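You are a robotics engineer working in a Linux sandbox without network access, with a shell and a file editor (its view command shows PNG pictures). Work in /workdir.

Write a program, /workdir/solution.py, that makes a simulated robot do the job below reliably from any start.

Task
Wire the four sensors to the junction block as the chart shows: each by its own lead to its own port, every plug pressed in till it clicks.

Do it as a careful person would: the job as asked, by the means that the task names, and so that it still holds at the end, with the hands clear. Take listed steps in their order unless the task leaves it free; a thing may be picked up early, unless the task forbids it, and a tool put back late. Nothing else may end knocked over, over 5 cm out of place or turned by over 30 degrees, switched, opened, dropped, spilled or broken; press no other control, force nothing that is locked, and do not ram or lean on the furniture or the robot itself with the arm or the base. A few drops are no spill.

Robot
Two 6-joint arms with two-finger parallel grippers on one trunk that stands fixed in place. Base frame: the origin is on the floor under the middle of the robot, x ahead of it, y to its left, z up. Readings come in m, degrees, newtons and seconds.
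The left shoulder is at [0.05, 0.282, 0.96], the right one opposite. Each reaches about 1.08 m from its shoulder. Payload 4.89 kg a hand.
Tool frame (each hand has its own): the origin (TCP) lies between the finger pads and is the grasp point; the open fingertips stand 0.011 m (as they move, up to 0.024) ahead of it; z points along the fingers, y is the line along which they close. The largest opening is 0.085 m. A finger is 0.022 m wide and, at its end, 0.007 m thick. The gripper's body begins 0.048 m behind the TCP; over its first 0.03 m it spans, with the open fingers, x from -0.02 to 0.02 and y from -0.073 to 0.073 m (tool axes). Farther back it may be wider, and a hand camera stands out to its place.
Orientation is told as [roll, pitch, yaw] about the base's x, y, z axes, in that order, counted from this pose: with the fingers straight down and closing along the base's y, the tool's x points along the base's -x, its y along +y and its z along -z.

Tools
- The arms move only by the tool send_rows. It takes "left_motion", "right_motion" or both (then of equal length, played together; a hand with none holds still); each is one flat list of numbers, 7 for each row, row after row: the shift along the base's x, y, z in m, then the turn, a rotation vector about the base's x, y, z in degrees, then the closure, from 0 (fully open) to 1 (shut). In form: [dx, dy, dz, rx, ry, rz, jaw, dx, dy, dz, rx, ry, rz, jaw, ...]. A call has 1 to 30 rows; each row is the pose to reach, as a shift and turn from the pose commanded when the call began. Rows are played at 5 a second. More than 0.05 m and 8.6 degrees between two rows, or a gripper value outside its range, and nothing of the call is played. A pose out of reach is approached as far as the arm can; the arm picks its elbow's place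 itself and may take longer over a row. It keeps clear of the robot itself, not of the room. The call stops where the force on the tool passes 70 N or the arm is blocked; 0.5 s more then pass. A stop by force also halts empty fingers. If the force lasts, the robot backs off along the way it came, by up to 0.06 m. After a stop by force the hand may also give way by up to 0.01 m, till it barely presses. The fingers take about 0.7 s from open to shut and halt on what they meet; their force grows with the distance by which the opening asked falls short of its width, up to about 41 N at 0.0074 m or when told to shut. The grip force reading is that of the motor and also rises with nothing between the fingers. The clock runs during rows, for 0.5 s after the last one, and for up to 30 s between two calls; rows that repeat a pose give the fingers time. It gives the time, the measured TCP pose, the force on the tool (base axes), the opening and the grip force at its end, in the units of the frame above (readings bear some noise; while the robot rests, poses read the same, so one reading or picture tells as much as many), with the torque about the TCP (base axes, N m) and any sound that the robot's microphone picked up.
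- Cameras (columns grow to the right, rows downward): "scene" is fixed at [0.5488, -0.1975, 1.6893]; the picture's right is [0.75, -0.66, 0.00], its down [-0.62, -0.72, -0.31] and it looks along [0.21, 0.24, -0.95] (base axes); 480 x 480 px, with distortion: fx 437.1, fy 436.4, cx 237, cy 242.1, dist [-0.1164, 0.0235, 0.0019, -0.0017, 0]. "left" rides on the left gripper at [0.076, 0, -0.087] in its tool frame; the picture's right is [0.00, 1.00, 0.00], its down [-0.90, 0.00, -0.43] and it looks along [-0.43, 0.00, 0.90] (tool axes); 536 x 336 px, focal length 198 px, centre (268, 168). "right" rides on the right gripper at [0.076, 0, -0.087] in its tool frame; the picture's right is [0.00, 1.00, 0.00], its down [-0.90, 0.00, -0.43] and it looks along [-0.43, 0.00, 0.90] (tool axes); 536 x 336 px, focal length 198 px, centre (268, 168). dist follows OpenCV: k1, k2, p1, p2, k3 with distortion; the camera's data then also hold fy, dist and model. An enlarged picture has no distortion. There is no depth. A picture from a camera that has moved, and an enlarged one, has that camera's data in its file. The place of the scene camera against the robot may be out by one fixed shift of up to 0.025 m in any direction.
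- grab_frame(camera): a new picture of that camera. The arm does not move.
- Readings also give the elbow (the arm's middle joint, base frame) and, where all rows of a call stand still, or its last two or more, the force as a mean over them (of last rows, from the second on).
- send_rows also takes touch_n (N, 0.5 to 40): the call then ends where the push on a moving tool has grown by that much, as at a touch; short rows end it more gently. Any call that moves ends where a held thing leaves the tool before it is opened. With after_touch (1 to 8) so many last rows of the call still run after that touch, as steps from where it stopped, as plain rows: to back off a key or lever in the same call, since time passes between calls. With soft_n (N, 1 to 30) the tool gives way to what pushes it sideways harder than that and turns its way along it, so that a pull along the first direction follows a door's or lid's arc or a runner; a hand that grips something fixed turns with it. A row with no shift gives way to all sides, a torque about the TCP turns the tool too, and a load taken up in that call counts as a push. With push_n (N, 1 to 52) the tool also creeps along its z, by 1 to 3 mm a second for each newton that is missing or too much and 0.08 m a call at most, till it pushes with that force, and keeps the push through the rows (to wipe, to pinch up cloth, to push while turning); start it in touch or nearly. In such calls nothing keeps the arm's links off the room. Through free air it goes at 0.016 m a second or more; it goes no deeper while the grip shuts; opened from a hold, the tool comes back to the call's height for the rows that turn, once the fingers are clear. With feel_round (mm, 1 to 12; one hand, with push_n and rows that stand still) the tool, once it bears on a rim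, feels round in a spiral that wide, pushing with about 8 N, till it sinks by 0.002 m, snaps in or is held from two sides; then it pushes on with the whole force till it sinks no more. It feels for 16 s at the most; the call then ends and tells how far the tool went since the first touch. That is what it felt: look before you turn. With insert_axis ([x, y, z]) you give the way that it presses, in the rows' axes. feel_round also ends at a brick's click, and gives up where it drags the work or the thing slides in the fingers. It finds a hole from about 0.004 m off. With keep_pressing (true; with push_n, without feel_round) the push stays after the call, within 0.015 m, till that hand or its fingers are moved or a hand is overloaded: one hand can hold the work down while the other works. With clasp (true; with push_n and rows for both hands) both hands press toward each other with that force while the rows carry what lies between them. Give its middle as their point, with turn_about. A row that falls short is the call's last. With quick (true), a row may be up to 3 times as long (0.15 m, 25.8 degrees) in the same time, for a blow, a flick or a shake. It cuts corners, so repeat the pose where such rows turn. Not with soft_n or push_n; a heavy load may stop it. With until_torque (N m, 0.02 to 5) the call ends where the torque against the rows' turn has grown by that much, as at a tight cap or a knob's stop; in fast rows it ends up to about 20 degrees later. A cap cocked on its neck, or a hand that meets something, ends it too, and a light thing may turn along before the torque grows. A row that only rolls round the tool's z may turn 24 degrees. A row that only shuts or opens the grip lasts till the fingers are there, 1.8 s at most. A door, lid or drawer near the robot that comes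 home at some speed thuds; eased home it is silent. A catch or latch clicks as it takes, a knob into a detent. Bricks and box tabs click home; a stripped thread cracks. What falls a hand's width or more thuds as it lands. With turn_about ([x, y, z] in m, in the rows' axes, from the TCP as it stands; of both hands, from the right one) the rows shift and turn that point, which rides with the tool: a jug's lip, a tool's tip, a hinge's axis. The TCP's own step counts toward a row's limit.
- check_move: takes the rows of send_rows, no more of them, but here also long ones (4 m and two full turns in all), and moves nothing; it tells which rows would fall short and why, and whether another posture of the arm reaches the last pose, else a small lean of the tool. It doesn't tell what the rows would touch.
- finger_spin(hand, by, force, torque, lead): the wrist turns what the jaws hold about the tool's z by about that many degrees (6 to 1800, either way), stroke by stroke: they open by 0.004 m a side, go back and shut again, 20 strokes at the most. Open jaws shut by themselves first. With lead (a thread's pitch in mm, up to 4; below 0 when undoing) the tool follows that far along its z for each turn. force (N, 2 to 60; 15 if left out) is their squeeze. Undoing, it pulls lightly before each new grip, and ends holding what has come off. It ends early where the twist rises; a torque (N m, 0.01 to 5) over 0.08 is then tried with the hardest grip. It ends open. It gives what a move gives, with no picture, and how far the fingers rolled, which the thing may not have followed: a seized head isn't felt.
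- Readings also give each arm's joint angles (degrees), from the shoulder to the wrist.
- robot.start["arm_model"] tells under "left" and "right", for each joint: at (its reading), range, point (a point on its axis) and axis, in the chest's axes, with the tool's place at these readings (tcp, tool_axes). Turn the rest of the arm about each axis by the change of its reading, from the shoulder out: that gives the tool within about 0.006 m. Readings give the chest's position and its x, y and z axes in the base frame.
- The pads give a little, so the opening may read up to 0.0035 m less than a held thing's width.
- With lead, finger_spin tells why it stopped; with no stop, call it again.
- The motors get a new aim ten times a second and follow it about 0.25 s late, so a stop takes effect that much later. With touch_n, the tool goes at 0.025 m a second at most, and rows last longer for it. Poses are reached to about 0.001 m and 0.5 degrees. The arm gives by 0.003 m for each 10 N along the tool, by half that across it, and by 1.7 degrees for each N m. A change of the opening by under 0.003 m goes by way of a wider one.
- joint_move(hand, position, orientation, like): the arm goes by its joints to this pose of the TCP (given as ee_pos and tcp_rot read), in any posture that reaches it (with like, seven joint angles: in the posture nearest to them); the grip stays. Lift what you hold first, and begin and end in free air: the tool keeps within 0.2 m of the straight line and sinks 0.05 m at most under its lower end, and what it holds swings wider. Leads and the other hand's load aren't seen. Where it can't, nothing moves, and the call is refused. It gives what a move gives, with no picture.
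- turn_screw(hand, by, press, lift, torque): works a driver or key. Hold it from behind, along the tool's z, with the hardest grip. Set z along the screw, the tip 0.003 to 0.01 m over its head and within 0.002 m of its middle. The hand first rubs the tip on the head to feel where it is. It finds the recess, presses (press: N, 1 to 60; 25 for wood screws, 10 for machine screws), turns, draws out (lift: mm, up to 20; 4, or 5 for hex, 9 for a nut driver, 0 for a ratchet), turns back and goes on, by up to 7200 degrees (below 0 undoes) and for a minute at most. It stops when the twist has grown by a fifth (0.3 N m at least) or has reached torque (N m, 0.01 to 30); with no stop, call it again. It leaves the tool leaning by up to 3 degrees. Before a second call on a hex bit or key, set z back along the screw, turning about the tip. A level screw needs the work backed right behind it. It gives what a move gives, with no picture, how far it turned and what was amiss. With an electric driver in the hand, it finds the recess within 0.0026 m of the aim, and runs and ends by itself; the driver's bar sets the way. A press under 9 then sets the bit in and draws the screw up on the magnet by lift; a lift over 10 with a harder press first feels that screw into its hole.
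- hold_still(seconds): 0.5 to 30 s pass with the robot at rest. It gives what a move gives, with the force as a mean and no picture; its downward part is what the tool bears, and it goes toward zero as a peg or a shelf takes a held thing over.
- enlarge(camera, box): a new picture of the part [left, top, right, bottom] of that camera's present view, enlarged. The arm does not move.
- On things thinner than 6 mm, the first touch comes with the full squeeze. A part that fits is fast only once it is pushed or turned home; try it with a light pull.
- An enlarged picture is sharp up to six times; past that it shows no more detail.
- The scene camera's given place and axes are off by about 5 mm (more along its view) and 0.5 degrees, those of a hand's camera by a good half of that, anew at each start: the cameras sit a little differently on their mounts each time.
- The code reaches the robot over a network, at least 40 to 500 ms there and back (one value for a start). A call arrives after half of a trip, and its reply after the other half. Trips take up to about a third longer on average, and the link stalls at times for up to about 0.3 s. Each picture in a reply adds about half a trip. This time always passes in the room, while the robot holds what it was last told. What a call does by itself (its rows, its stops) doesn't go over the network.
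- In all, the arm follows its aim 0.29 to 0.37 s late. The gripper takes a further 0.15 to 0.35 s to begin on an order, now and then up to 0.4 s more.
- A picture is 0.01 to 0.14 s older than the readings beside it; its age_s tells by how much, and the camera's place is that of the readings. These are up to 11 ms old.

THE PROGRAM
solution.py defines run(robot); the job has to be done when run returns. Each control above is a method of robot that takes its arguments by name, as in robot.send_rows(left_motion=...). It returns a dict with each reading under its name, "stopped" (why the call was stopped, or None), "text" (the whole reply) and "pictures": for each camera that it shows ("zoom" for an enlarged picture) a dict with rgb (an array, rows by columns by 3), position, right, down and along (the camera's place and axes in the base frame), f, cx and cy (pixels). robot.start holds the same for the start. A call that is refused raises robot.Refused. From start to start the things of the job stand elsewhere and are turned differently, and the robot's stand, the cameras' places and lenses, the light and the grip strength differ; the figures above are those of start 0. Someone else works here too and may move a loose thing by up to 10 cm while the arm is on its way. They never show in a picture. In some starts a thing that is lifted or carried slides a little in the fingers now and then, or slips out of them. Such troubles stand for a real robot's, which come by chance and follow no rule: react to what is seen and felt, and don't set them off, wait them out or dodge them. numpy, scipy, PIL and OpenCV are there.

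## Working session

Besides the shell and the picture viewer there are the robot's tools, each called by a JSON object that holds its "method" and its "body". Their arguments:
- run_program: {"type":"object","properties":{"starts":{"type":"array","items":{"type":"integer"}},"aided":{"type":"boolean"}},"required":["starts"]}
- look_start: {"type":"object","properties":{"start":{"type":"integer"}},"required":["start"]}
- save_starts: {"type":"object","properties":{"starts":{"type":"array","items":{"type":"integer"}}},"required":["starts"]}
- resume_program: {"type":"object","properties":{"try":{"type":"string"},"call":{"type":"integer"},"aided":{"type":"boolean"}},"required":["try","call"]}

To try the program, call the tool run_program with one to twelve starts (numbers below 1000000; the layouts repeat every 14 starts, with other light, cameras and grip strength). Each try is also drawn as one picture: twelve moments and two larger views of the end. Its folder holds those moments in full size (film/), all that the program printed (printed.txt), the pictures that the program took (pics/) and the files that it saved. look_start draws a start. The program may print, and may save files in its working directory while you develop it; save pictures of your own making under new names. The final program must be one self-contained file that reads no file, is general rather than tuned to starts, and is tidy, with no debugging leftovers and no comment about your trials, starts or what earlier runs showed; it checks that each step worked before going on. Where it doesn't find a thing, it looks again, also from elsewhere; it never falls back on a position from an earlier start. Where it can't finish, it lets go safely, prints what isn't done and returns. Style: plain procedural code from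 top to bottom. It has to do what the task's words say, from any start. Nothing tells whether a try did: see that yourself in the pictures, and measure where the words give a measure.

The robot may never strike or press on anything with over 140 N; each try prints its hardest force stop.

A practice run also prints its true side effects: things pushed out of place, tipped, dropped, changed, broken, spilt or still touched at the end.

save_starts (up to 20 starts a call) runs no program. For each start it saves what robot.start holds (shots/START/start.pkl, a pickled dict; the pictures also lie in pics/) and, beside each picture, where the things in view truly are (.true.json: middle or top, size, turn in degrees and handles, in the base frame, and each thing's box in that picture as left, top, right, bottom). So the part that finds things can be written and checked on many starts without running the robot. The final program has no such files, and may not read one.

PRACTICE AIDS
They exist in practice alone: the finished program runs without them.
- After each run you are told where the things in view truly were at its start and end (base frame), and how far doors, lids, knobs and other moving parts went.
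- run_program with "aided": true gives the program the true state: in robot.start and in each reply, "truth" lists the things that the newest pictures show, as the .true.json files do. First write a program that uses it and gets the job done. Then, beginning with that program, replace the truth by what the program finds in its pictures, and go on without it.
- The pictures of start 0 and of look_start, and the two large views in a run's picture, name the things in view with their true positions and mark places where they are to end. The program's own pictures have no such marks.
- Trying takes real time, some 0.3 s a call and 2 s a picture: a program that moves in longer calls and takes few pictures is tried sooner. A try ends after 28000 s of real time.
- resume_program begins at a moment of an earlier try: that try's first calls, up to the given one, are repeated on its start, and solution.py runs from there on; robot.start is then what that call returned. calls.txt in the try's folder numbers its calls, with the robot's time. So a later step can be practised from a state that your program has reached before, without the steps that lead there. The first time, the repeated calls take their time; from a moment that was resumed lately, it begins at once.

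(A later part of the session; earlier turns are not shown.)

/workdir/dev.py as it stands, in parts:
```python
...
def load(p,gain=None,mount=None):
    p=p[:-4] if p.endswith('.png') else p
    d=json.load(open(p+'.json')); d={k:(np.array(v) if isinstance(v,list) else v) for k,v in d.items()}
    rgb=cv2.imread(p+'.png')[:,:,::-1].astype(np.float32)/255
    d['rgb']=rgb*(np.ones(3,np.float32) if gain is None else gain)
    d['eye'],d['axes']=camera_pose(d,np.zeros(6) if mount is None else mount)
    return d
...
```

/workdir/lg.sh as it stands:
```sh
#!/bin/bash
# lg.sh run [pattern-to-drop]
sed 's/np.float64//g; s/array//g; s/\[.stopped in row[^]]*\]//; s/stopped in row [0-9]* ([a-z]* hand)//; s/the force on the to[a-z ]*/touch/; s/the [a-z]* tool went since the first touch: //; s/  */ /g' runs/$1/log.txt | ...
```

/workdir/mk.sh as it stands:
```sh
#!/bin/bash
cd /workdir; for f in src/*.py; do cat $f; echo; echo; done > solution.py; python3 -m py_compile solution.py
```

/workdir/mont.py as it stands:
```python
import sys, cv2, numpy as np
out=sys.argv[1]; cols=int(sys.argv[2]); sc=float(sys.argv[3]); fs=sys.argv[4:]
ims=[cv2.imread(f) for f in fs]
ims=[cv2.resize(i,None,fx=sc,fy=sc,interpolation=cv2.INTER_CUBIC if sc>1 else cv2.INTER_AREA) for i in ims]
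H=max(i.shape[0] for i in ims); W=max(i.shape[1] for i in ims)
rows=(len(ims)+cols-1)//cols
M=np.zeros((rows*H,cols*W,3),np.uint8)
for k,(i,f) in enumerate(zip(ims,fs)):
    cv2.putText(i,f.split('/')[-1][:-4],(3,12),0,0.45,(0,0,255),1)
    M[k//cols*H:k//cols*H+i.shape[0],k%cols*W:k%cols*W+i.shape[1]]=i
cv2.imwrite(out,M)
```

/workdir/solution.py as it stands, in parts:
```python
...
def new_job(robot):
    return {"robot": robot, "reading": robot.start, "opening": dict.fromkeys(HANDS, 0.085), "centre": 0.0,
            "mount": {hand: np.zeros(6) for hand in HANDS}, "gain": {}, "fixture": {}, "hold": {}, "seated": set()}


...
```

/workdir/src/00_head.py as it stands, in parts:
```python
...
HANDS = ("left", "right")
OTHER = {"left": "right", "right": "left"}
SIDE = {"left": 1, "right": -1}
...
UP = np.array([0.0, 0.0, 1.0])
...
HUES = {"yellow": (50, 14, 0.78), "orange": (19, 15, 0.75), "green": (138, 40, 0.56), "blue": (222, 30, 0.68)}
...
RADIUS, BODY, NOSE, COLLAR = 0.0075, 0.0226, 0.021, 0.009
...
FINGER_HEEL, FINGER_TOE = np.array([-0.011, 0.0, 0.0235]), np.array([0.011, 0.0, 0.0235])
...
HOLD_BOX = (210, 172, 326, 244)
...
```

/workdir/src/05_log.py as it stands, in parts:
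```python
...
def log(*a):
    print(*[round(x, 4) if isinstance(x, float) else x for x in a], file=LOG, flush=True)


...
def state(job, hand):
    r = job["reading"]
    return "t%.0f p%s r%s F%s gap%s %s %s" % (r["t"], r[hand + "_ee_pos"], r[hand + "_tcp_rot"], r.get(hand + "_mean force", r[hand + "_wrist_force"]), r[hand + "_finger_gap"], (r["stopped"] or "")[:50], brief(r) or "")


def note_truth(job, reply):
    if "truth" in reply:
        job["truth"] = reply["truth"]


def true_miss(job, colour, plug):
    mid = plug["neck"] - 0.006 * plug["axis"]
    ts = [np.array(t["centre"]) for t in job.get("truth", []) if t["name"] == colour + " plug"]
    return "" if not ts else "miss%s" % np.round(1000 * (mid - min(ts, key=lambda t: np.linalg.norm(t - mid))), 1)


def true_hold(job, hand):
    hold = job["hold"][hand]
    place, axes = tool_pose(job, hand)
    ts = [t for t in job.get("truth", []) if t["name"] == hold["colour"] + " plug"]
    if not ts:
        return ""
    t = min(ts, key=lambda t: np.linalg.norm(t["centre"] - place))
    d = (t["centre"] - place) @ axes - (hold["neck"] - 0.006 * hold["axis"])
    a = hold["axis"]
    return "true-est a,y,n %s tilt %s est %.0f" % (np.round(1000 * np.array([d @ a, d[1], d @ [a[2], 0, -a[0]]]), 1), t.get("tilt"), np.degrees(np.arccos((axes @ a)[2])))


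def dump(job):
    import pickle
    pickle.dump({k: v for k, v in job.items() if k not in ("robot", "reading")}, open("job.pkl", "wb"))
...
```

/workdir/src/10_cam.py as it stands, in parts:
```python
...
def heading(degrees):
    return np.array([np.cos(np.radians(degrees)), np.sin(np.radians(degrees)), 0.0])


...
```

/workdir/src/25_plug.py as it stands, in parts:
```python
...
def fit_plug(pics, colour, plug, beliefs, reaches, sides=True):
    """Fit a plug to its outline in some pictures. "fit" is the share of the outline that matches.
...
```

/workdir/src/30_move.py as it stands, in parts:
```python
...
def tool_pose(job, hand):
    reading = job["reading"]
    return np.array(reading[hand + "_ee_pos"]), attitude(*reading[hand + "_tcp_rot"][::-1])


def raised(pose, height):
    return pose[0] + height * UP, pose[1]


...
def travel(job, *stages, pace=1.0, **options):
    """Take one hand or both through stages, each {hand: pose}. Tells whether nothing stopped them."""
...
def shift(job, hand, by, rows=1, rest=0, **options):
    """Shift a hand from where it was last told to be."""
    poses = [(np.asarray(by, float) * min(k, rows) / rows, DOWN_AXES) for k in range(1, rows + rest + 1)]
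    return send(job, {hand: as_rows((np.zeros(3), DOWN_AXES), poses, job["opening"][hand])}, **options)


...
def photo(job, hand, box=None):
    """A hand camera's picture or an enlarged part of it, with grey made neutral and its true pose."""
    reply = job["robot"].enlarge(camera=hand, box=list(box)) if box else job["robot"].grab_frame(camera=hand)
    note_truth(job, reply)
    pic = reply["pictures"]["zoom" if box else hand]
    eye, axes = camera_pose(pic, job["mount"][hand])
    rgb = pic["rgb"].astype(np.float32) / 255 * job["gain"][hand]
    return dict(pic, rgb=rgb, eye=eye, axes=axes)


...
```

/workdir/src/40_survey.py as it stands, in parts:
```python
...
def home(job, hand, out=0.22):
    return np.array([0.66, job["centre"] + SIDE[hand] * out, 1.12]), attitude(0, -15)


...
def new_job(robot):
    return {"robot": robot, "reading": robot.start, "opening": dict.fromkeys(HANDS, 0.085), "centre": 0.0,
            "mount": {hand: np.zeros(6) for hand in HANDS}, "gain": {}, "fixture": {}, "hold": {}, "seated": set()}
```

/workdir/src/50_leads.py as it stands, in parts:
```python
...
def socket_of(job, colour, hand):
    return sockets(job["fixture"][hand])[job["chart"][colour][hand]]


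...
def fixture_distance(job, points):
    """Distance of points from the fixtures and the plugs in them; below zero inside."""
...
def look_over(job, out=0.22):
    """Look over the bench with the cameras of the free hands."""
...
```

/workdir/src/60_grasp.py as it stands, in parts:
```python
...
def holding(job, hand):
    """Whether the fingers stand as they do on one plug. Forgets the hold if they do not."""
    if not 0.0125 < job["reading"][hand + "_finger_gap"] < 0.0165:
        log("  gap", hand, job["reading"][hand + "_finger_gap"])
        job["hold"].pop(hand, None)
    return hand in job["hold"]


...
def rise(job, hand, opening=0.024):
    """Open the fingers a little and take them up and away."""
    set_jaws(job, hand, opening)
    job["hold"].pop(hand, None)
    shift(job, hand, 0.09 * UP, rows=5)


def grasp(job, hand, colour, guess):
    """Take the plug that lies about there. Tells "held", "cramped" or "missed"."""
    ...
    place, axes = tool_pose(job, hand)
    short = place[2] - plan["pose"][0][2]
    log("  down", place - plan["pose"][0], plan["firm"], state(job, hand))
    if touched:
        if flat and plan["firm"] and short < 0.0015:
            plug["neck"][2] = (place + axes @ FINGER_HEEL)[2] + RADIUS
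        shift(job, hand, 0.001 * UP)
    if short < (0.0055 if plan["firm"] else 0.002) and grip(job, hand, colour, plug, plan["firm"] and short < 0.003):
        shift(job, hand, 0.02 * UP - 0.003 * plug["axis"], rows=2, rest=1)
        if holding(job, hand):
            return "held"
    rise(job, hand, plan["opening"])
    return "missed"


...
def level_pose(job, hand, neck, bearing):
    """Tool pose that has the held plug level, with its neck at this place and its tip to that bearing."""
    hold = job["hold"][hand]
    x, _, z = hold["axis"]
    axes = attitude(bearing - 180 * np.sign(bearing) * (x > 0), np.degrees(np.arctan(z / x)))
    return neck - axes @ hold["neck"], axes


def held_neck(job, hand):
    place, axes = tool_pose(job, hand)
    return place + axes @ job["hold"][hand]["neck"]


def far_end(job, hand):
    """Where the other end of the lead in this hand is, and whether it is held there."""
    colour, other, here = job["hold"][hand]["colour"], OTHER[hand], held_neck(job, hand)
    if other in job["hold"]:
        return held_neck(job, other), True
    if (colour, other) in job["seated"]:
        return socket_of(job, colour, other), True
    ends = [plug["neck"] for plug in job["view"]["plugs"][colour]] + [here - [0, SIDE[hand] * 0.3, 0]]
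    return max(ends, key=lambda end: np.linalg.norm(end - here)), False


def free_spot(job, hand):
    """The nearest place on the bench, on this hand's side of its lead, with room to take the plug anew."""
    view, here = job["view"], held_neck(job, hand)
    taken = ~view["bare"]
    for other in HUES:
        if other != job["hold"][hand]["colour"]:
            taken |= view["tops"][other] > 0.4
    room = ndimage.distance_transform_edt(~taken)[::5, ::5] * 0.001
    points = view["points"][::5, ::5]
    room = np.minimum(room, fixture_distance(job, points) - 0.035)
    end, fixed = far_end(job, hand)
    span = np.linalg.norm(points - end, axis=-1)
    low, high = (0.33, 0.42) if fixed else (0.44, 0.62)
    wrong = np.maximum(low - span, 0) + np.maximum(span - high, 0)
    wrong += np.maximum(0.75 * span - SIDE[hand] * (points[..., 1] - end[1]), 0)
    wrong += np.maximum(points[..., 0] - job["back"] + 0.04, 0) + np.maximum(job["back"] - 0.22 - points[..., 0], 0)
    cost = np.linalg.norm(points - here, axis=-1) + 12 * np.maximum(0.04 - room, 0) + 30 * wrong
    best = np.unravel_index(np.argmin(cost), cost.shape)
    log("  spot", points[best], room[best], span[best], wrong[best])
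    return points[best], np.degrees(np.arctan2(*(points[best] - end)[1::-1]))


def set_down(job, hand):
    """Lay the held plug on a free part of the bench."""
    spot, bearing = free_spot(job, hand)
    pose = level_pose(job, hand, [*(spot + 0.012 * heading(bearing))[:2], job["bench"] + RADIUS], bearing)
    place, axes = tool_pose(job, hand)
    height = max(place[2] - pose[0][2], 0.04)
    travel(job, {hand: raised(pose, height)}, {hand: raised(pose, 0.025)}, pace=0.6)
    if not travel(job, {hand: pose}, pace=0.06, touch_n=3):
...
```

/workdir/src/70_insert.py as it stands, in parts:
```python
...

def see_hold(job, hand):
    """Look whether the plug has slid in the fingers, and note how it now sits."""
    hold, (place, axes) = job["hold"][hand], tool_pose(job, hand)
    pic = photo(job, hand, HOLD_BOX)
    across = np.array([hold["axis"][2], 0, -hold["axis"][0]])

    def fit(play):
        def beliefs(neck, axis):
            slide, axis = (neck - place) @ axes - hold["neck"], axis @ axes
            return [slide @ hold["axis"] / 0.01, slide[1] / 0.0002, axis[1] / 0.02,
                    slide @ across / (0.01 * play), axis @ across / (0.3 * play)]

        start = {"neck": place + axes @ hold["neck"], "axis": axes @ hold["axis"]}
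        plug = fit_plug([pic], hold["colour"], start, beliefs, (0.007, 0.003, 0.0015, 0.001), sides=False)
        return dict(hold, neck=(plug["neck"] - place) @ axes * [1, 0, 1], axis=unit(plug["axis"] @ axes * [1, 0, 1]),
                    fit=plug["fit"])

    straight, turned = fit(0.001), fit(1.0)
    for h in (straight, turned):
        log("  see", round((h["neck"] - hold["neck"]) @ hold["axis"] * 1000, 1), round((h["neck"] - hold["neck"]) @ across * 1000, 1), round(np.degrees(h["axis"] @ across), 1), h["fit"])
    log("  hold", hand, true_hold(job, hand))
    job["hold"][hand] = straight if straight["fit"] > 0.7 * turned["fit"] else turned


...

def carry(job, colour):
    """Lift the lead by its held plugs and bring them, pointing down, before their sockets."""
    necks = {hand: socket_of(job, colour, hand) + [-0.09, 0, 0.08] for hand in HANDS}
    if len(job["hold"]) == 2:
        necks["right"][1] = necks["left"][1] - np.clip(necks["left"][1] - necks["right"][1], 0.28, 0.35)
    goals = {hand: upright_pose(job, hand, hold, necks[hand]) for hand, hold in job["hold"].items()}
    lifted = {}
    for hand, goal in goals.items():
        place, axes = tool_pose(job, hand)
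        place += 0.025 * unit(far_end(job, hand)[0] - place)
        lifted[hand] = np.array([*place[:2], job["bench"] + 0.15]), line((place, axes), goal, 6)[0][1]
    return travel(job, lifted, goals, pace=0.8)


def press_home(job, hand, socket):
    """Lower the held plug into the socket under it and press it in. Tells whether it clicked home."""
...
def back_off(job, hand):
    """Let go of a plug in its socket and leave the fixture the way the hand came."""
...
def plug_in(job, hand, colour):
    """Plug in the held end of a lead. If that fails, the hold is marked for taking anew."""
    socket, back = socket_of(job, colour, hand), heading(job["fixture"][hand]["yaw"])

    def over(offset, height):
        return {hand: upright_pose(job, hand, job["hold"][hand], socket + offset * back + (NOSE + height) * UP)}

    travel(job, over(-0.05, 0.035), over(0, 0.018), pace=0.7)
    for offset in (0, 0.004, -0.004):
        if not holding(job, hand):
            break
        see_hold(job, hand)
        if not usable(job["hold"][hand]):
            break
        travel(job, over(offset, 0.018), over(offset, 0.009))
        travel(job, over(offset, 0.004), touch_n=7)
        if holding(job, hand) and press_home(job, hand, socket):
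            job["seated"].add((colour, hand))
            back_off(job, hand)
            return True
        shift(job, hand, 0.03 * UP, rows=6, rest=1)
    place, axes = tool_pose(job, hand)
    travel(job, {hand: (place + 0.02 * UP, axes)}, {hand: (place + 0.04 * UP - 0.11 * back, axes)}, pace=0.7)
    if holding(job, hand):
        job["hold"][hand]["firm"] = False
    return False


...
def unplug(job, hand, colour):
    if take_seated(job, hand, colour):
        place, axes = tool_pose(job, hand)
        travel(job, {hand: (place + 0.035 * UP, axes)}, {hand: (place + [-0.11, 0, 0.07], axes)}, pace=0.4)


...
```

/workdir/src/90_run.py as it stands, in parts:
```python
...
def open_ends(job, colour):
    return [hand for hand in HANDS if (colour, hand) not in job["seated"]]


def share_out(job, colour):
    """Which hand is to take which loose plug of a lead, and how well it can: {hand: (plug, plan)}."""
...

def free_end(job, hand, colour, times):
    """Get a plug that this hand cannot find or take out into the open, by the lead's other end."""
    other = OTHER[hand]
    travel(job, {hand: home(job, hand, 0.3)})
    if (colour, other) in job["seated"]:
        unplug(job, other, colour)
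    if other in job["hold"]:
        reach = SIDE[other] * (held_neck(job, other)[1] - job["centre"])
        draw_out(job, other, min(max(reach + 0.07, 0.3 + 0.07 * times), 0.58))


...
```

```bash
cd /workdir && ./lg.sh 013_start8 '^ (over|travel: :|aim|end|travel: .right hand out|near|plan|stands)' | sed "s/\['hardest.*//" | head -112 | cut -c1-175
```

```text
sensors 0.0912 {'middle': ([0.8848, 0.035 , 0.7884]), 'yaw': (-0.3353461123275782)} [ 0.0007 -0.0002 0.0014 -0.0036 -0.0068 0.0011]
block 0.0764 {'middle': ([ 0.8837, -0.2358, 0.7894]), 'yaw': (0.14431075834899496)} [-0.0002 -0.0012 0.0032 0.0039 0.0013 0.0037]
yellow 0.0866 [(0.95, ([0.7322, 0.2672])), (0.95, ([ 0.7886, -0.2616]))] [(True, 0.0245), (False, 0.0052)]
orange 0.3301 [(0.97, ([0.7842, 0.1218])), (0.95, ([ 0.7974, -0.403 ]))] [(False, (0.0235)), (True, (0.0101))]
green 0.0557 [(0.97, ([0.8344, 0.2342])), (0.95, ([ 0.743 , -0.2799]))] [(True, 0.0245), (True, 0.0074)]
blue 0.0 [(0.96, ([0.6756, 0.1602])), (0.95, ([ 0.6835, -0.3729]))] [(True, 0.0245), (True, 0.0245)]
===== blue
 both [0.6747 0.16 0.7471] [-0.0084 0.9997 -0.0242] 1.0 miss[-0.2 1. 0.2]
 down [ 0.0012 0.0012 -0.0001] True t61 p[0.6761, 0.143, 0.7659] r[0.1, 30.0, -89.6] F[0.1, -0.8, 1.7] gap0.0305 : touch
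 told [ 5.1678 -0. 25.4404] t64 p[0.6761, 0.1428, 0.767] r[0.2, 30.0, -89.1] F[-0.19, -0.11, 0.32] gap0.0147 
 left held
 travel: ['right hand out of reach, approached as far as the arm can: row 7 (row 7: the arm']
 right missed
 both [ 0.6851 -0.3751 0.7483] [ 0.0359 -0.9993 -0.0051] 1.0 miss[-1.1 -0.1 0.3]
 down [ 0.0007 0.0005 -0.0013] True t87 p[0.6852, -0.3564, 0.7659] r[0.2, 30.0, 92.0] F[-0.2, -0.1, 0.7] gap0.0301 : the force on the t 
 told [ 6.7657 0. 26.1379] t90 p[0.6851, -0.3562, 0.7668] r[0.2, 30.0, 92.0] F[-0.18, -0.05, -0.02] gap0.0147 
 right held
 see -0.6 0.0 -0.0 0.3
 see 0.5 7.1 6.4 0.45
 hold left true-est a,y,n [-0.2 0.4 -0.4] tilt 1 est 180
 touch [-0.001 -0.0018 0.0188] t106 p[0.8697, 0.0593, 0.8234] r[0.1, -66.5, -0.5] F[0.8, 0.1, 0.8] gap0.0147 : touch
 feel [-0.0064 -0.0044 0.0185] t124 p[0.8642, 0.0571, 0.823] r[-1.0, -67.0, -0.9] F[-0.01, 0.14, 7.63] gap0.0147 ['[-0.0057, -0.0021, -0.0002]']
 see 0.4 -0.0 0.0 0.6
 see 0.2 -0.6 0.3 0.65
 hold left true-est a,y,n [-1.5 -0.1 -6.3] tilt 6 est 180
 touch [0.0046 0. 0.0183] t133 p[0.8752, 0.061, 0.8233] r[0.1, -66.7, -0.1] F[1.0, -1.4, 1.6] gap0.0147 : touch
 feel [-0.0018 0.001 0.0182] t150 p[0.8688, 0.0622, 0.8231] r[-0.9, -66.9, 0.3] F[0.11, 0.08, 7.64] gap0.0147 ['[-0.0062, 0.0013, 0.0]']
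 see -0.2 -0.0 0.0 0.55
 see -1.2 -2.7 -3.2 0.35
 hold left true-est a,y,n [-2.5 0.2 -5.9] tilt 6 est 180
 touch [-0.0043 0.0002 0.0182] t160 p[0.8664, 0.0612, 0.823] r[0.2, -66.6, -0.4] F[0.0, 0.2, 1.0] gap0.0147 : touch
 feel [-0.0093 -0.0002 0.0118] t168 p[0.861, 0.061, 0.8162] r[-0.6, -67.9, 0.0] F[-0.54, -0.07, 7.38] gap0.0147 : it sank and bears ag ['[-0.0051, -0.0005, -0.0066]', 'stopped
 press [-0.0092 -0.0002 0.0112] t171 p[0.861, 0.0609, 0.8155] r[-0.1, -68.3, -0.4] F[1.7, -2.0, 1.4] gap0.0147 : touch
 spot [0.6942 0.0746 0.7459] 0.0411 0.3332 0.0
 set down t188 p[0.6939, 0.0699, 0.7704] r[0.1, 23.8, -71.5] F[0.7, 0.0, -0.3] gap0.0147 
 both [0.6837 0.0873 0.7476] [-0.6613 0.7497 -0.0246] 1.0 miss[-0.3 0.8 -0.3]
 down [ 0.0006 -0.0004 -0.0006] True t210 p[0.6964, 0.0732, 0.7658] r[0.0, 29.8, -48.7] F[0.2, -0.2, 0.0] gap0.0299 : touch
 told [ 5.6559 -0. 25.6636] t213 p[0.6958, 0.0744, 0.7669] r[0.0, 29.8, -48.2] F[0.02, 0.03, -0.03] gap0.015 
 left held
 see -0.6 0.0 -0.0 0.45
 see 0.9 7.8 8.4 0.65
 hold left true-est a,y,n [-0.6 -0.4 -0.2] tilt 1 est 180
 touch [-0.0001 0.0012 0.0182] t229 p[0.8705, 0.0622, 0.8231] r[0.6, -69.0, -0.9] F[0.7, -0.2, 1.1] gap0.015 : touch
 feel [-0.0059 -0.0015 0.0175] t247 p[0.8647, 0.0597, 0.8224] r[0.2, -69.0, -1.0] F[0.02, 0.11, 7.64] gap0.015 ['[-0.006, -0.0027, -0.0007]']
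 press [-0.0059 -0.002 0.0175] t249 p[0.8643, 0.0591, 0.8221] r[-0.2, -70.4, -0.4] F[-0.9, -0.2, 2.9] gap0.015 : touch
 see 0.3 -0.0 0.0 0.6
 see -3.7 -10.7 -13.9 0.55
 hold left true-est a,y,n [-2.5 -0.2 -6.1] tilt 9 est 178
 touch [0.0038 0.0004 0.0179] t258 p[0.8745, 0.0615, 0.8232] r[0.0, -68.7, -0.4] F[0.7, 0.4, 2.1] gap0.015 : touch
 feel [ 0.0136 -0.0013 0.0146] t274 p[0.8838, 0.0599, 0.8194] r[-1.2, -70.4, 0.8] F[-0.02, 0.08, 7.1] gap0.015 : the arm was blocked ['[0.0093, -0.0017, -0.0038]', 'the left f
 press [ 0.0166 -0.0022 0.0182] t277 p[0.8866, 0.059, 0.8228] r[-1.6, -71.2, 1.2] F[0.5, -0.3, -0.1] gap0.015 : the arm was blocked ['the left forearm leant on something, up t
 see -0.1 -0.0 -0.0 0.4
 see -5.1 -13.3 -17.6 0.65
 hold left true-est a,y,n [-2.7 0.3 -6.7] tilt 10 est 178
 touch [-0.0045 -0.0008 0.0212] t286 p[0.8578, 0.0604, 0.8291] r[0.2, -51.1, -0.7] F[-0.2, -1.2, 1.1] gap0.015 : touch
 feel [-0.0117 -0.0001 0.0156] t303 p[0.8508, 0.061, 0.8238] r[0.2, -50.4, -0.6] F[-0.02, 0.1, 7.43] gap0.015 ['[-0.0073, 0.0011, -0.0052]', 'hardest press of base, trunk or a
 press [-0.013 -0.001 0.0102] t307 p[0.8493, 0.06, 0.8181] r[0.4, -51.1, -0.7] F[-2.9, 1.6, 3.1] gap0.015 : touch
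 spot [0.6942 0.0746 0.7459] 0.0421 0.333 0.0
 set down t323 p[0.6975, 0.0699, 0.769] r[0.3, 39.2, -71.3] F[-0.2, 0.0, -0.1] gap0.015 
 both [0.6816 0.0911 0.7513] [-0.5984 0.8007 0.0277] 0.6562 miss[ 3.2 -3.7 3.2]
 left missed
 both [0.6709 0.102 0.7476] [-0.7286 0.6846 -0.019 ] 1.0 miss[-0.7 -0.1 -0.3]
 down [-0.0005 0.0017 -0.0005] True t362 p[0.6837, 0.0912, 0.7659] r[-0.2, 30.1, -43.3] F[0.1, -0.5, 1.5] gap0.0297 : touch
 told [ 4.6747 -0. 25.1922] t365 p[0.6838, 0.0913, 0.767] r[-0.2, 30.1, -43.3] F[0.14, 0.19, -0.1] gap0.0148 
 left held
 see -0.5 0.0 0.0 0.25
 see 1.1 8.7 9.1 0.65
 hold left true-est a,y,n [ 0. -0.1 0.2] tilt 1 est 180
 touch [0.0003 0.0004 0.0178] t380 p[0.8716, 0.0616, 0.8219] r[-0.8, -69.7, 0.2] F[-1.0, -0.3, 1.6] gap0.0148 : touch
 feel [-0.0059 0.0007 0.0176] t398 p[0.8654, 0.062, 0.8217] r[-1.2, -69.7, 0.2] F[0.13, -0.12, 7.68] gap0.0148 ['[-0.0065, 0.0003, -0.0005]', 'hardest press of base, trunk or 
 see 0.0 -0.0 0.0 0.6
 see -5.5 -14.3 -18.2 0.6
 hold left true-est a,y,n [-3. -0.2 -7.5] tilt 8 est 180
 touch [0.0047 0.0002 0.018 ] t407 p[0.8761, 0.0612, 0.8222] r[0.5, -69.3, -0.6] F[-0.2, -0.1, 1.3] gap0.0148 : touch
 feel [0.0128 0.0005 0.0167] t417 p[0.8839, 0.0614, 0.8206] r[-0.4, -70.7, 0.8] F[-0.06, 0.04, 6.75] gap0.0148 : the arm was blocked ['[0.0082, 0.0, -0.0012]', 'the left forea
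 press [ 0.016 -0.0005 0.0204] t420 p[0.8868, 0.0605, 0.8241] r[-1.2, -71.5, 1.5] F[-0.4, -1.1, -0.1] gap0.0148 : the arm was blocked ['the left forearm leant on something, up
 see 0.0 0.0 -0.0 0.4
 see -2.4 -5.5 -9.8 0.35
 hold left true-est a,y,n [-2.7 0.2 -6.8] tilt 10 est 178
 touch [-0.005 0.0009 0.0175] t429 p[0.8664, 0.062, 0.8217] r[0.0, -69.5, -0.6] F[-0.1, 0.1, 0.5] gap0.0148 : touch
 press [-0.005 0.0008 0.0173] t431 p[0.8663, 0.0619, 0.8215] r[-0.7, -69.7, 0.4] F[0.0, 0.1, 2.3] gap0.0148 : touch
 spot [0.6942 0.0746 0.7459] 0.0402 0.3331 0.0
 set down t449 p[0.6964, 0.0705, 0.7713] r[0.0, 21.1, -71.3] F[0.1, 0.5, 0.1] gap0.0148 
 both [0.6886 0.0831 0.7481] [-0.4913 0.8709 -0.0124] 1.0 miss[-0.5 -0.1 0.2]
 down [-0.0004 0.0005 -0.0011] True t471 p[0.6972, 0.0677, 0.7659] r[0.0, 30.0, -60.4] F[0.9, 0.9, 0.5] gap0.0294 : touch
 told [ 5.4993 -0. 25.6358] t474 p[0.6974, 0.0679, 0.767] r[0.0, 30.0, -60.4] F[-0.01, -0.1, 0.01] gap0.0147 
 left held
 see -0.7 0.0 -0.0 0.45
 see -0.1 2.6 3.2 0.5
 hold left true-est a,y,n [-0.4 0.6 -0.2] tilt 1 est 180
 touch [ 0.0014 -0.0002 0.0143] t490 p[0.8669, 0.0609, 0.8195] r[-0.3, -60.2, 0.0] F[0.7, -1.3, 0.8] gap0.0147 : touch
 press [ 0.001 -0.0002 0.0089] t494 p[0.8663, 0.0608, 0.8139] r[0.2, -60.9, -0.2] F[-3.1, 1.5, 2.3] gap0.0147 : touch['heard: snap', 'hardest press of base, trunk or arm so fa
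 see -1.0 0.0 -0.0 0.55
 see 0.0 6.1 5.5 0.8
 hold right true-est a,y,n [0.3 0.1 0.4] tilt 1 est 180
 touch [ 0.001 -0.0003 0.019 ] t510 p[0.8696, -0.1582, 0.826] r[0.0, -65.6, 0.3] F[0.3, 0.2, 1.2] gap0.0147 : the force on the t 
 feel [-0.0052 0.0007 0.0115] t524 p[0.8632, -0.1565, 0.8183] r[0.0, -66.1, -2.1] F[-0.2, -0.31, 7.4] gap0.0147 : it sank and bears a ['[-0.006, 0.0018, -0.0077]', 'hardest pr
 press [-0.0051 0.0007 0.0078] t527 p[0.8632, -0.1565, 0.8145] r[0.0, -66.4, -2.1] F[1.7, -0.5, 1.9] gap0.0147 : the force on the t ['heard: snap', 'hardest press of base, tru
yellow 0.0867 [(0.96, ([0.7325, 0.2673])), (0.95, ([ 0.7886, -0.2614]))] [(True, 0.0245), (False, 0.0054)]
orange 0.3278 [(0.97, ([0.7845, 0.1219])), (0.94, ([ 0.7974, -0.4031]))] [(False, (0.0231)), (True, (0.0101))]
green 0.0553 [(0.97, ([0.8349, 0.2341])), (0.95, ([ 0.7428, -0.2798]))] [(True, 0.0245), (True, 0.0076)]
===== green
 both [0.8315 0.2334 0.7462] [ 0.1555 0.9844 -0.0823] 0.9844 miss[-0.5 0.5 -0.3]
 down [0.0011 0.0002 0.0007] True t553 p[0.83, 0.2172, 0.7672] r[-0.1, 25.5, -98.9] F[0.2, -0.1, 0.0] gap0.0305 
 told [ 5.8001 -0. 26.0253] t555 p[0.8299, 0.2172, 0.7673] r[-0.2, 25.0, -99.0] F[0.12, -0.25, -0.09] gap0.0147 
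 left held
 travel: ['right hand out of reach, approached as far as the arm can: row 10 (row 10: the a', 'hardest press of base, trunk or arm so far: 83 N', 'stops so far: 4']
 right missed
 both [ 0.7417 -0.2879 0.7464] [-0.3271 -0.9445 -0.0316] 1.0 miss[-1.3 0.8 -1.4]
 down [0.002 0.0005 0.0009] True t578 p[0.7497, -0.2701, 0.7661] r[0.0, 30.0, 71.1] F[-0.3, 0.8, 0.9] gap0.0295 : the force on the t 
 told [ 7.1261 0. 26.339 ] t581 p[0.7507, -0.2705, 0.767] r[-0.1, 30.0, 71.1] F[0.11, 0.1, 0.24] gap0.0148 
 right held
```

```bash
cd /workdir && P=runs/013_start5/pics; awk '$2>222 && $2<290 && $4=="enlarge"{printf "%s(%s) ",$1,$2}' runs/013_start5/calls.txt; F=$(awk -v p=$P '$2>222 && $2<290 && $4=="enlarge"{printf "%s/%03d_zoom.png ",p,$1}' runs/013_start5/calls.txt); python3 mont.py v/a.png 4 0.55 $F
```

```text
110(224.9) 111(225.4) 113(228.9) 115(233.4) 122(245.4) 124(248.3) 126(251.7) 128(255.5) 132(262.6) 134(265.3) 136(268.7) 140(274.3) 142(276.8) [ WARN:0@0.018] global loadsave.cpp:275 findDecoder imread_('runs/013_start5/pics/110_zoom.png'): can't open/read file: check file path/integrity
[ WARN:0@0.018] global loadsave.cpp:275 findDecoder imread_('runs/013_start5/pics/111_zoom.png'): can't open/read file: check file path/integrity
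[ WARN:0@0.018] global loadsave.cpp:275 findDecoder imread_('runs/013_start5/pics/113_zoom.png'): can't open/read file: check file path/integrity
[ WARN:0@0.030] global loadsave.cpp:275 findDecoder imread_('runs/013_start5/pics/122_zoom.png'): can't open/read file: check file path/integrity
[ WARN:0@0.030] global loadsave.cpp:275 findDecoder imread_('runs/013_start5/pics/124_zoom.png'): can't open/read file: check file path/integrity
[ WARN:0@0.030] global loadsave.cpp:275 findDecoder imread_('runs/013_start5/pics/126_zoom.png'): can't open/read file: check file path/integrity
[ WARN:0@0.030] global loadsave.cpp:275 findDecoder imread_('runs/013_start5/pics/128_zoom.png'): can't open/read file: check file path/integrity
[ WARN:0@0.030] global loadsave.cpp:275 findDecoder imread_('runs/013_start5/pics/132_zoom.png'): can't open/read file: check file path/integrity
[ WARN:0@0.030] global loadsave.cpp:275 findDecoder imread_('runs/013_start5/pics/134_zoom.png'): can't open/read file: check file path/integrity
[ WARN:0@0.041] global loadsave.cpp:275 findDecoder imread_('runs/013_start5/pics/140_zoom.png'): can't open/read file: check file path/integrity
[ WARN:0@0.041] global loadsave.cpp:275 findDecoder imread_('runs/013_start5/pics/142_zoom.png'): can't open/read file: check file path/integrity
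Traceback (most recent call last):
  File "/workdir/mont.py", line 4, in <module>
    ims=[cv2.resize(i,None,fx=sc,fy=sc,interpolation=cv2.INTER_CUBIC if sc>1 else cv2.INTER_AREA) for i in ims]
         ~~~~~~~~~~^^^^^^^^^^^^^^^^^^^^^^^^^^^^^^^^^^^^^^^^^^^^^^^^^^^^^^^^^^^^^^^^^^^^^^^^^^^^^^
cv2.error: OpenCV(4.12.0) /io/opencv/modules/imgproc/src/resize.cpp:4208: error: (-215:Assertion failed) !ssize.empty() in function 'resize'
```

View /workdir/v/a.png

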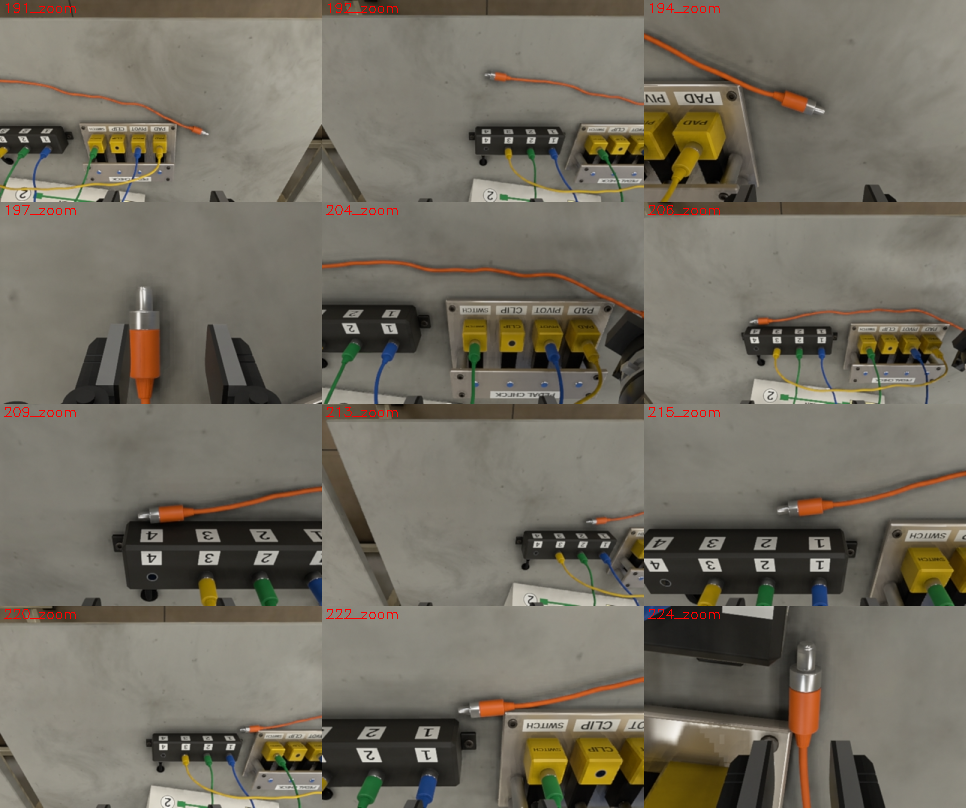

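```bash
cd /workdir && cat > pt.py <<'E'
# pt.py run t0 t1 [cols scale] -> v/a.png montage of the pictures taken between those times
import sys,glob,cv2,numpy as np
run,t0,t1=sys.argv[1],float(sys.argv[2]),float(sys.argv[3])
cols=int(sys.argv[4]) if len(sys.argv)>4 else 4; sc=float(sys.argv[5]) if len(sys.argv)>5 else 0.55
ts=[float(l.split()[1]) for l in open('runs/%s/calls.txt'%run) if l.split()[3] in('enlarge','grab_frame')]
fs=sorted(f for f in glob.glob('runs/%s/pics/*.png'%run) if '/000_' not in f)
sel=[(t,f) for t,f in zip(ts,fs) if t0<=t<=t1]
ims=[]
for t,f in sel:
    i=cv2.resize(cv2.imread(f),None,fx=sc,fy=sc,interpolation=cv2.INTER_AREA if sc<1 else cv2.INTER_CUBIC)
    cv2.putText(i,'%s t%.0f'%(f.split('/')[-1][:3],t),(3,12),0,0.45,(0,0,255),1); ims.append(i)
H=max(i.shape[0] for i in ims); W=max(i.shape[1] for i in ims)
M=np.zeros(((len(ims)+cols-1)//cols*H,cols*W,3),np.uint8)
for k,i in enumerate(ims): M[k//cols*H:k//cols*H+i.shape[0],k%cols*W:k%cols*W+i.shape[1]]=i
cv2.imwrite('v/a.png',M); print(len(ts),len(fs),len(ims))
E
python3 pt.py 013_start5 222 277
```

```text
125 125 13
```

View /workdir/v/a.png

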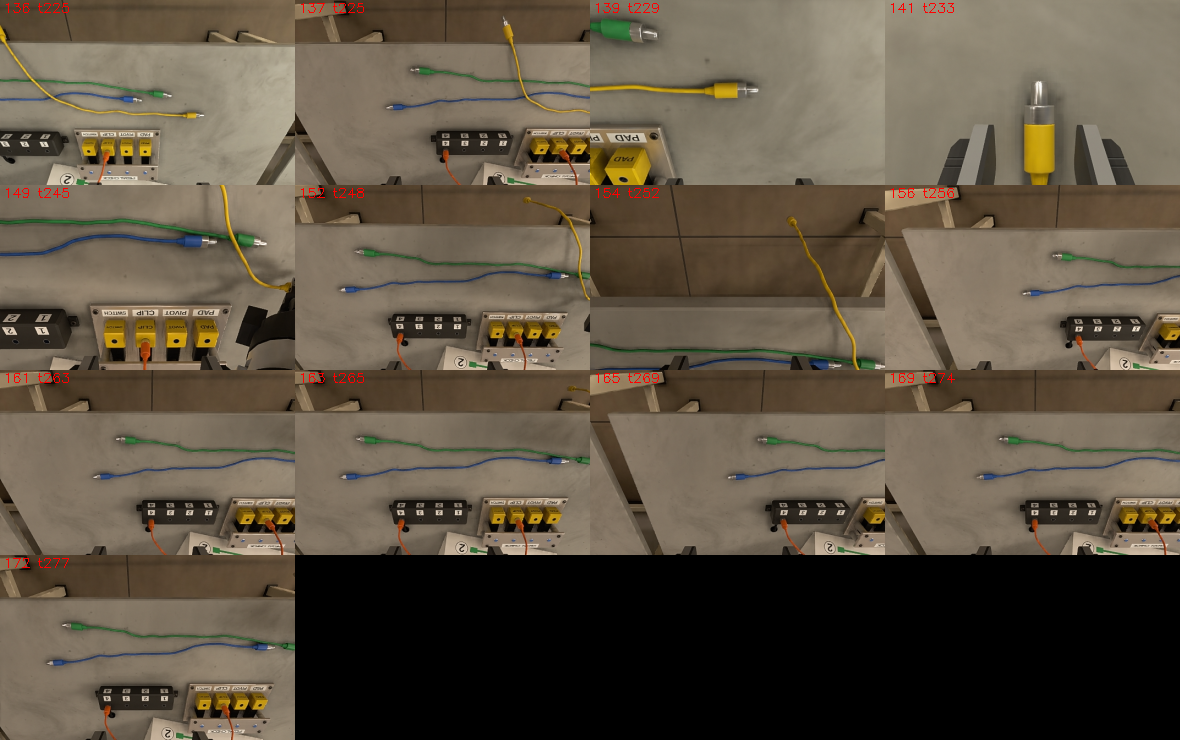

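```bash
cd /workdir && cp -r src src_013 && python3 - <<'E'
import re
def sub(f,a,b):
    s=open(f).read(); assert s.count(a)==1,(f,a,s.count(a)); open(f,'w').write(s.replace(a,b))
def cut(f,a,b,new=''):
    s=open(f).read(); i=s.index(a); j=s.index(b,i) if b else len(s); open(f,'w').write(s[:i]+new+s[j:])
f='src/60_grasp.py'
sub(f,'''        shift(job, hand, 0.02 * UP - 0.003 * plug["axis"], rows=2, rest=1)
        if holding(job, hand):
            return "held"
''','''        return "held"
''')
cut(f,'def far_end(job, hand):',None,'''def far_end(job, hand):
    """Where the other end of the lead in this hand is."""
    hold, other = job["hold"][hand], OTHER[hand]
    if other in job["hold"]:
        return held_neck(job, other)
    if (hold["colour"], other) in job["seated"]:
        return socket_of(job, hold["colour"], other)
    return held_neck(job, hand) - [0, SIDE[hand] * 0.4, 0]


def open_bench(job, colour):
    """Places on the bench before the fixtures, and how much room there is about each for a plug of this lead."""
    view = job["view"]
    taken = np.any([~view["bare"]] + [view["tops"][other] > 0.4 for other in HUES if other != colour], 0)
    points, room = view["points"][::5, ::5], ndimage.distance_transform_edt(~taken)[::5, ::5] * 0.001
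    ahead = (points[..., 0] > job["back"] - 0.2) & (points[..., 0] < job["back"] - 0.04)
    return points[ahead], np.minimum(room, fixture_distance(job, points) - 0.035)[ahead]


def set_down(job, hand):
    """Lay the held plug on the nearest free part of the bench, pointing away from the lead's other end."""
    points, room = open_bench(job, job["hold"][hand]["colour"])
    end = far_end(job, hand)
    span = np.linalg.norm(points - end, axis=-1)
    wrong = np.maximum(np.abs(span - 0.385) - 0.045, 0)
    wrong += np.maximum(0.75 * span - SIDE[hand] * (points[:, 1] - end[1]), 0)
    best = np.argmin(np.linalg.norm(points - held_neck(job, hand), axis=-1) + 12 * np.maximum(0.04 - room, 0) + 30 * wrong)
    log("  spot", points[best], room[best], span[best], wrong[best])
    bearing = np.degrees(np.arctan2(*(points[best] - end)[1::-1]))
    pose = level_pose(job, hand, [*(points[best] + 0.012 * heading(bearing))[:2], job["bench"] + RADIUS], bearing)
    here = tool_pose(job, hand)
    height = max(here[0][2] - pose[0][2], 0.045)
    travel(job, {hand: raised(here, pose[0][2] + height - here[0][2])}, {hand: raised(pose, height)},
           {hand: raised(pose, 0.025)}, pace=0.6)
    if not travel(job, {hand: pose}, pace=0.06, touch_n=3):
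        shift(job, hand, 0.001 * UP)
    log("  set down", state(job, hand))
    rise(job, hand, 0.028)


def lay_out(job, hand):
    """Lift a lead by its held plug till it hangs free, and lay it down straight with its far plug in the open."""
    points, room = open_bench(job, job["hold"][hand]["colour"])
    job["layings"] += 1
    wish = [job["back"] - 0.14, job["centre"] - SIDE[hand] * (0.16, 0.24, 0.08)[job["layings"] % 3], job["bench"]]
    spot = points[np.argmin(np.linalg.norm((points - wish) * [3, 1, 0], axis=-1) - 4 * np.minimum(room, 0.04))]
    poses = [level_pose(job, hand, spot + [0, SIDE[hand] * out, height], SIDE[hand] * 90)
             for out, height in ((0.3, 0.5), (0.2, 0.5), (0.22, 0.36), (0.34, 0.25), (0.46, 0.12), (0.52, 0.03))]
    log("  lay", spot)
    travel(job, {OTHER[hand]: home(job, OTHER[hand], 0.5)})
    travel(job, {hand: raised(tool_pose(job, hand), 0.08)}, {hand: poses[0]}, {hand: poses[1]}, pace=0.6)
    peek(job)
    if holding(job, hand):
        travel(job, *({hand: pose} for pose in poses[2:]), pace=0.5)
    peek(job)
    log("  drawn", state(job, hand))
''')
f='src/70_insert.py'
cut(f,'def see_hold','def carry','''def see_hold(job, hand):
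    """Look how far the plug has slid along in the fingers. Tells whether it can still be pressed home."""
    hold, (place, axes) = job["hold"][hand], tool_pose(job, hand)
    told = {"neck": place + axes @ hold["neck"], "axis": axes @ hold["axis"]}

    def beliefs(neck, axis):
        slide = (neck - told["neck"]) @ told["axis"]
        return [slide / 0.01, *(neck - told["neck"] - slide * told["axis"]) / 0.0001, *(axis - told["axis"]) / 0.002]

    plug = fit_plug([photo(job, hand, HOLD_BOX)], hold["colour"], told, beliefs, (0.007, 0.003, 0.0015), sides=False)
    slide = (plug["neck"] - told["neck"]) @ told["axis"]
    log("  see", round(slide * 1000, 1), plug["fit"])
    log("  hold", hand, true_hold(job, hand))
    if plug["fit"] > 0.2:
        hold["neck"] = hold["neck"] + slide * hold["axis"]
    return (FINGER_TOE - hold["neck"]) @ hold["axis"] < COLLAR - 0.0015


''')
sub(f,'far_end(job, hand)[0] - place','far_end(job, hand) - place')
cut(f,'    travel(job, over(-0.05, 0.035)','    place, axes = tool_pose(job, hand)\n    travel(job, {hand: (place + 0.02','''    travel(job, over(-0.05, 0.035), over(0, 0.018), pace=0.7)
    if holding(job, hand) and see_hold(job, hand):
        travel(job, over(0, 0.009))
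        travel(job, over(0, 0.004), touch_n=7)
        if holding(job, hand) and press_home(job, hand, socket):
            job["seated"].add((colour, hand))
            back_off(job, hand)
            return True
        shift(job, hand, 0.03 * UP, rows=6, rest=1)
''')
f='src/90_run.py'
cut(f,'def free_end','def run','''def take_next(job, colour, tries):
    """Try for the loose plug of a lead that has been tried least and is easiest to take."""
    choices = share_out(job, colour)
    if not choices:
        return "missed"
    hand = min(choices, key=lambda hand: (tries[hand], -choices[hand][1]["worth"]))
    outcome = grasp(job, hand, colour, choices[hand][0])
    log(" ", hand, outcome)
    tries[hand] += outcome != "held"
    if outcome == "held":
        job["view"]["plugs"][colour] = [plug for plug in job["view"]["plugs"][colour] if plug is not choices[hand][0]]
    return outcome


def wire(job, colour):
    """Plug in both ends of a lead, a step at a time, looking again after each mishap."""
    tries, mishaps, stuck, fresh = dict.fromkeys(HANDS, 0), 0, 0, True
    while open_ends(job, colour) and mishaps < 12:
        snapshot(job, colour)
        ends = open_ends(job, colour)
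        held = [hand for hand in ends if hand in job["hold"] and holding(job, hand)]
        loose = [hand for hand in held if not job["hold"][hand]["firm"]]
        if held != ends and stuck >= 2 and len(ends) + len(held) != 2:
            if not held:
                unplug(job, OTHER[ends[0]], colour)
            for hand in list(job["hold"]):
                lay_out(job, hand)
            stuck, fresh = 0, False
        elif held != ends:
            if not fresh:
                look_over(job, out=(0.22, 0.1, 0.34)[mishaps % 3])
            outcome = take_next(job, colour, tries)
            fresh = outcome == "held"
            stuck = {"held": 0, "missed": stuck + 1, "cramped": 2}[outcome]
            mishaps += not fresh
        elif loose:
            set_down(job, loose[0])
            mishaps, fresh = mishaps + 1, False
        else:
            carry(job, colour)
            for hand in ends:
                if not (all(holding(job, end) for end in open_ends(job, colour)) and plug_in(job, hand, colour)):
                    break
            stuck = 2 * (len(job["hold"]) == 1 and len(open_ends(job, colour)) == 2)
            mishaps, fresh = mishaps + 1, False
    for hand in list(job["hold"]):
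        if holding(job, hand):
            set_down(job, hand)


''')
sub('src/40_survey.py','"seated": set()}','"seated": set(),\n            "layings": 0}')
f='src/05_log.py'
sub(f,'''        job["truth"] = reply["truth"]
''','''        job["truth"] = reply["truth"]
        with open("truth.txt", "a") as out:
            for t in reply["truth"]:
                if t["name"].endswith("plug"):
                    print("%.1f" % job["reading"]["t"], t["name"][0], *t["centre"], t.get("tilt"), file=out)


def peek(job):
    note_truth(job, job["robot"].grab_frame(camera="scene"))
    log("  peek", [(t["name"][0], t["centre"], t.get("tilt")) for t in job.get("truth", []) if t["name"].endswith("plug") and any(t["name"].startswith(h["colour"]) for h in job["hold"].values())])


SNAPS = {}


def snapshot(job, colour):
    import copy, pickle
    SNAPS[job["reading"]["t"]] = colour, copy.deepcopy({k: v for k, v in job.items() if k not in ("robot", "reading", "view", "truth")})
    pickle.dump(SNAPS, open("snaps.pkl", "wb"))
''')
E
cat src/70_insert.py | sed -n 58,85p; ./mk.sh; cat runs/013_start5/calls.txt | sed -n 114,122p; python3 -c "
import pickle;print(pickle.load(open('runs/013_start5/job.pkl','rb')))"; grep -n "told" runs/013_start5/log.txt | sed -n 4p
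```

```text
    """Let go of a plug in its socket and leave the fixture the way the hand came."""
    set_jaws(job, hand, 0.028)
    job["hold"].pop(hand, None)
    place, axes = tool_pose(job, hand)
    back = place - 0.07 * heading(job["fixture"][hand]["yaw"]) + 0.015 * UP
    travel(job, {hand: (back, axes)}, {hand: (back + [-0.06, SIDE[hand] * 0.03, 0.06], axes)}, pace=0.7)
    travel(job, {hand: home(job, hand, 0.36 if OTHER[hand] in job["hold"] else 0.22)})


def plug_in(job, hand, colour):
    """Plug in the held end of a lead. If that fails, the hold is marked for taking anew."""
    socket, back = socket_of(job, colour, hand), heading(job["fixture"][hand]["yaw"])

    def over(offset, height):
        return {hand: upright_pose(job, hand, job["hold"][hand], socket + offset * back + (NOSE + height) * UP)}

    travel(job, over(-0.05, 0.035), over(0, 0.018), pace=0.7)
    if holding(job, hand) and see_hold(job, hand):
        travel(job, over(0, 0.009))
        travel(job, over(0, 0.004), touch_n=7)
        if holding(job, hand) and press_home(job, hand, socket):
            job["seated"].add((colour, hand))
            back_off(job, hand)
            return True
        shift(job, hand, 0.03 * UP, rows=6, rest=1)
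    place, axes = tool_pose(job, hand)
    travel(job, {hand: (place + 0.02 * UP, axes)}, {hand: (place + 0.04 * UP - 0.11 * back, axes)}, pace=0.7)
    if holding(job, hand):
114 233.3 s send_rows
115 233.4 s enlarge
116 234.9 s send_rows
117 238.2 s send_rows
118 239.2 s send_rows
119 240.9 s send_rows
120 242.2 s send_rows
121 245.3 s send_rows
122 245.4 s enlarge
{'opening': {'left': 0.085, 'right': 0.085}, 'centre': np.float64(-0.050781328186462776), 'mount': {'left': array([-0.00179169, -0.00257672,  0.00861598,  0.00063245,  0.00439477,
       -0.00067096]), 'right': array([-1.47821944e-03,  8.60864903e-05, -2.06614202e-03, -3.33489447e-03,
       -1.10758217e-03, -2.43674806e-04])}, 'gain': {'left': array([0.89594585, 0.9471428 , 1.0958678 ], dtype=float32), 'right': array([0.9539567, 1.0608   , 1.2392523], dtype=float32)}, 'fixture': {'left': {'middle': array([0.88480692, 0.08479203, 0.78785756]), 'yaw': np.float64(0.1024275185705396)}, 'right': {'middle': array([ 0.88444246, -0.18635469,  0.78904997]), 'yaw': np.float64(-0.04108960044318358)}}, 'hold': {}, 'seated': set(), 'truth': [{'name': 'yellow lead', 'centre': [0.758, 0.04, 0.745], 'corners': [[0.631, -0.128, 0.741], [0.795, 0.262, 0.747], [0.795, 0.262, 0.747], [0.631, -0.128, 0.741]], 'top_z': 0.752}, {'name': 'yellow plug', 'centre': [0.794, 0.287, 0.747], 'size': [0.015, 0.015, 0.054], 'yaw': 60.0, 'tilt': 90, 'foot_top_z': [0.74, 0.755]}, {'name': 'yellow plug', 'centre': [0.611, -0.138, 0.729], 'size': [0.015, 0.015, 0.054], 'yaw': -153.0, 'tilt': 62, 'foot_top_z': [0.71, 0.748]}, {'name': 'blue lead', 'centre': [0.755, -0.133, 0.743], 'corners': [[0.774, -0.368, 0.747], [0.774, -0.368, 0.747], [0.75, 0.102, 0.747], [0.75, 0.102, 0.747]], 'top_z': 0.747}, {'name': 'blue plug', 'centre': [0.752, 0.127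, 0.747], 'size': [0.015, 0.015, 0.054], 'yaw': 45.0, 'tilt': 90, 'foot_top_z': [0.74, 0.755]}, {'name': 'blue plug', 'centre': [0.775, -0.393, 0.747], 'size': [0.015, 0.015, 0.054], 'yaw': 42.0, 'tilt': 90, 'foot_top_z': [0.74, 0.755]}, {'name': 'orange lead', 'centre': [0.766, 0.051, 0.744], 'corners': [[0.801, -0.181, 0.747], [0.801, -0.181, 0.747], [0.738, 0.284, 0.747], [0.738, 0.284, 0.747]], 'top_z': 0.747}, {'name': 'orange plug', 'centre': [0.734, 0.308, 0.747], 'size': [0.015, 0.015, 0.054], 'yaw': 54.0, 'tilt': 90, 'foot_top_z': [0.74, 0.755]}, {'name': 'orange plug', 'centre': [0.806, -0.205, 0.747], 'size': [0.015, 0.015, 0.054], 'yaw': 56.0, 'tilt': 90, 'foot_top_z': [0.74, 0.755]}, {'name': 'green lead', 'centre': [0.713, -0.06, 0.743], 'corners': [[0.689, -0.293, 0.747], [0.737, 0.174, 0.747], [0.737, 0.174, 0.747], [0.689, -0.293, 0.747]], 'top_z': 0.747}, {'name': 'green plug', 'centre': [0.741, 0.199, 0.747], 'size': [0.015, 0.015, 0.054], 'yaw': 42.0, 'tilt': 90, 'foot_top_z': [0.74, 0.755]}, {'name': 'green plug', 'centre': [0.686, -0.318, 0.747], 'size': [0.015, 0.015, 0.054], 'yaw': 40.0, 'tilt': 90, 'foot_top_z': [0.74, 0.755]}, {'name': 'wiring chart', 'centre': [1.119, 0.043, 0.873], 'size': [0.42, 0.193, 0.265], 'yaw': -105.0, 'tilt': 0, 'foot_top_z': [0.74, 1.005]}], 'back': np.float64(0.884624692732381), 'bench': np.float64(0.7404537662092106), 'chart': {'yellow': {'left': 0, 'right': 2}, 'blue': {'left': 1, 'right': 0}, 'orange': {'left': 2, 'right': 3}, 'green': {'left': 3, 'right': 1}}}
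72:  told [ 6.4282  0.     25.9741] t241 p[0.7945, 0.2758, 0.7669] r[-0.1, 30.1, -88.3] F[-0.18, -0.16, -0.03] gap0.0148  ['hardest press of base, trunk or arm so far: 83 N', 'stops so far: 5']
```

```bash
cd /workdir && mkdir -p tests && cat > mkt.sh <<'E'
#!/bin/bash
cd /workdir; ./mk.sh; cat tests/$1.py >> solution.py; python3 -m py_compile solution.py
E
chmod +x mkt.sh; python3 - <<'E'
import pickle,numpy as np
j=pickle.load(open('/workdir/runs/013_start5/job.pkl','rb')); j.pop('truth')
open('/workdir/tests/lay5.py','w').write('''
def run(robot):
    from numpy import array, float32
    job = new_job(robot)
    job.update(%r)
    job["seated"] = {("orange", "left"), ("orange", "right")}
    job["hold"]["left"] = {"colour": "yellow", "firm": True, "neck": np.array([0.0064, 0, 0.026]), "axis": np.array([0.866, 0, 0.5])}
    job["opening"]["left"] = 0.0
    look_over(job)
    for k in range(3):
        lay_out(job, "left")
        look_over(job)
    wire(job, "yellow")
''' % j)
E
./mkt.sh lay5
```

```text
(no output)
```

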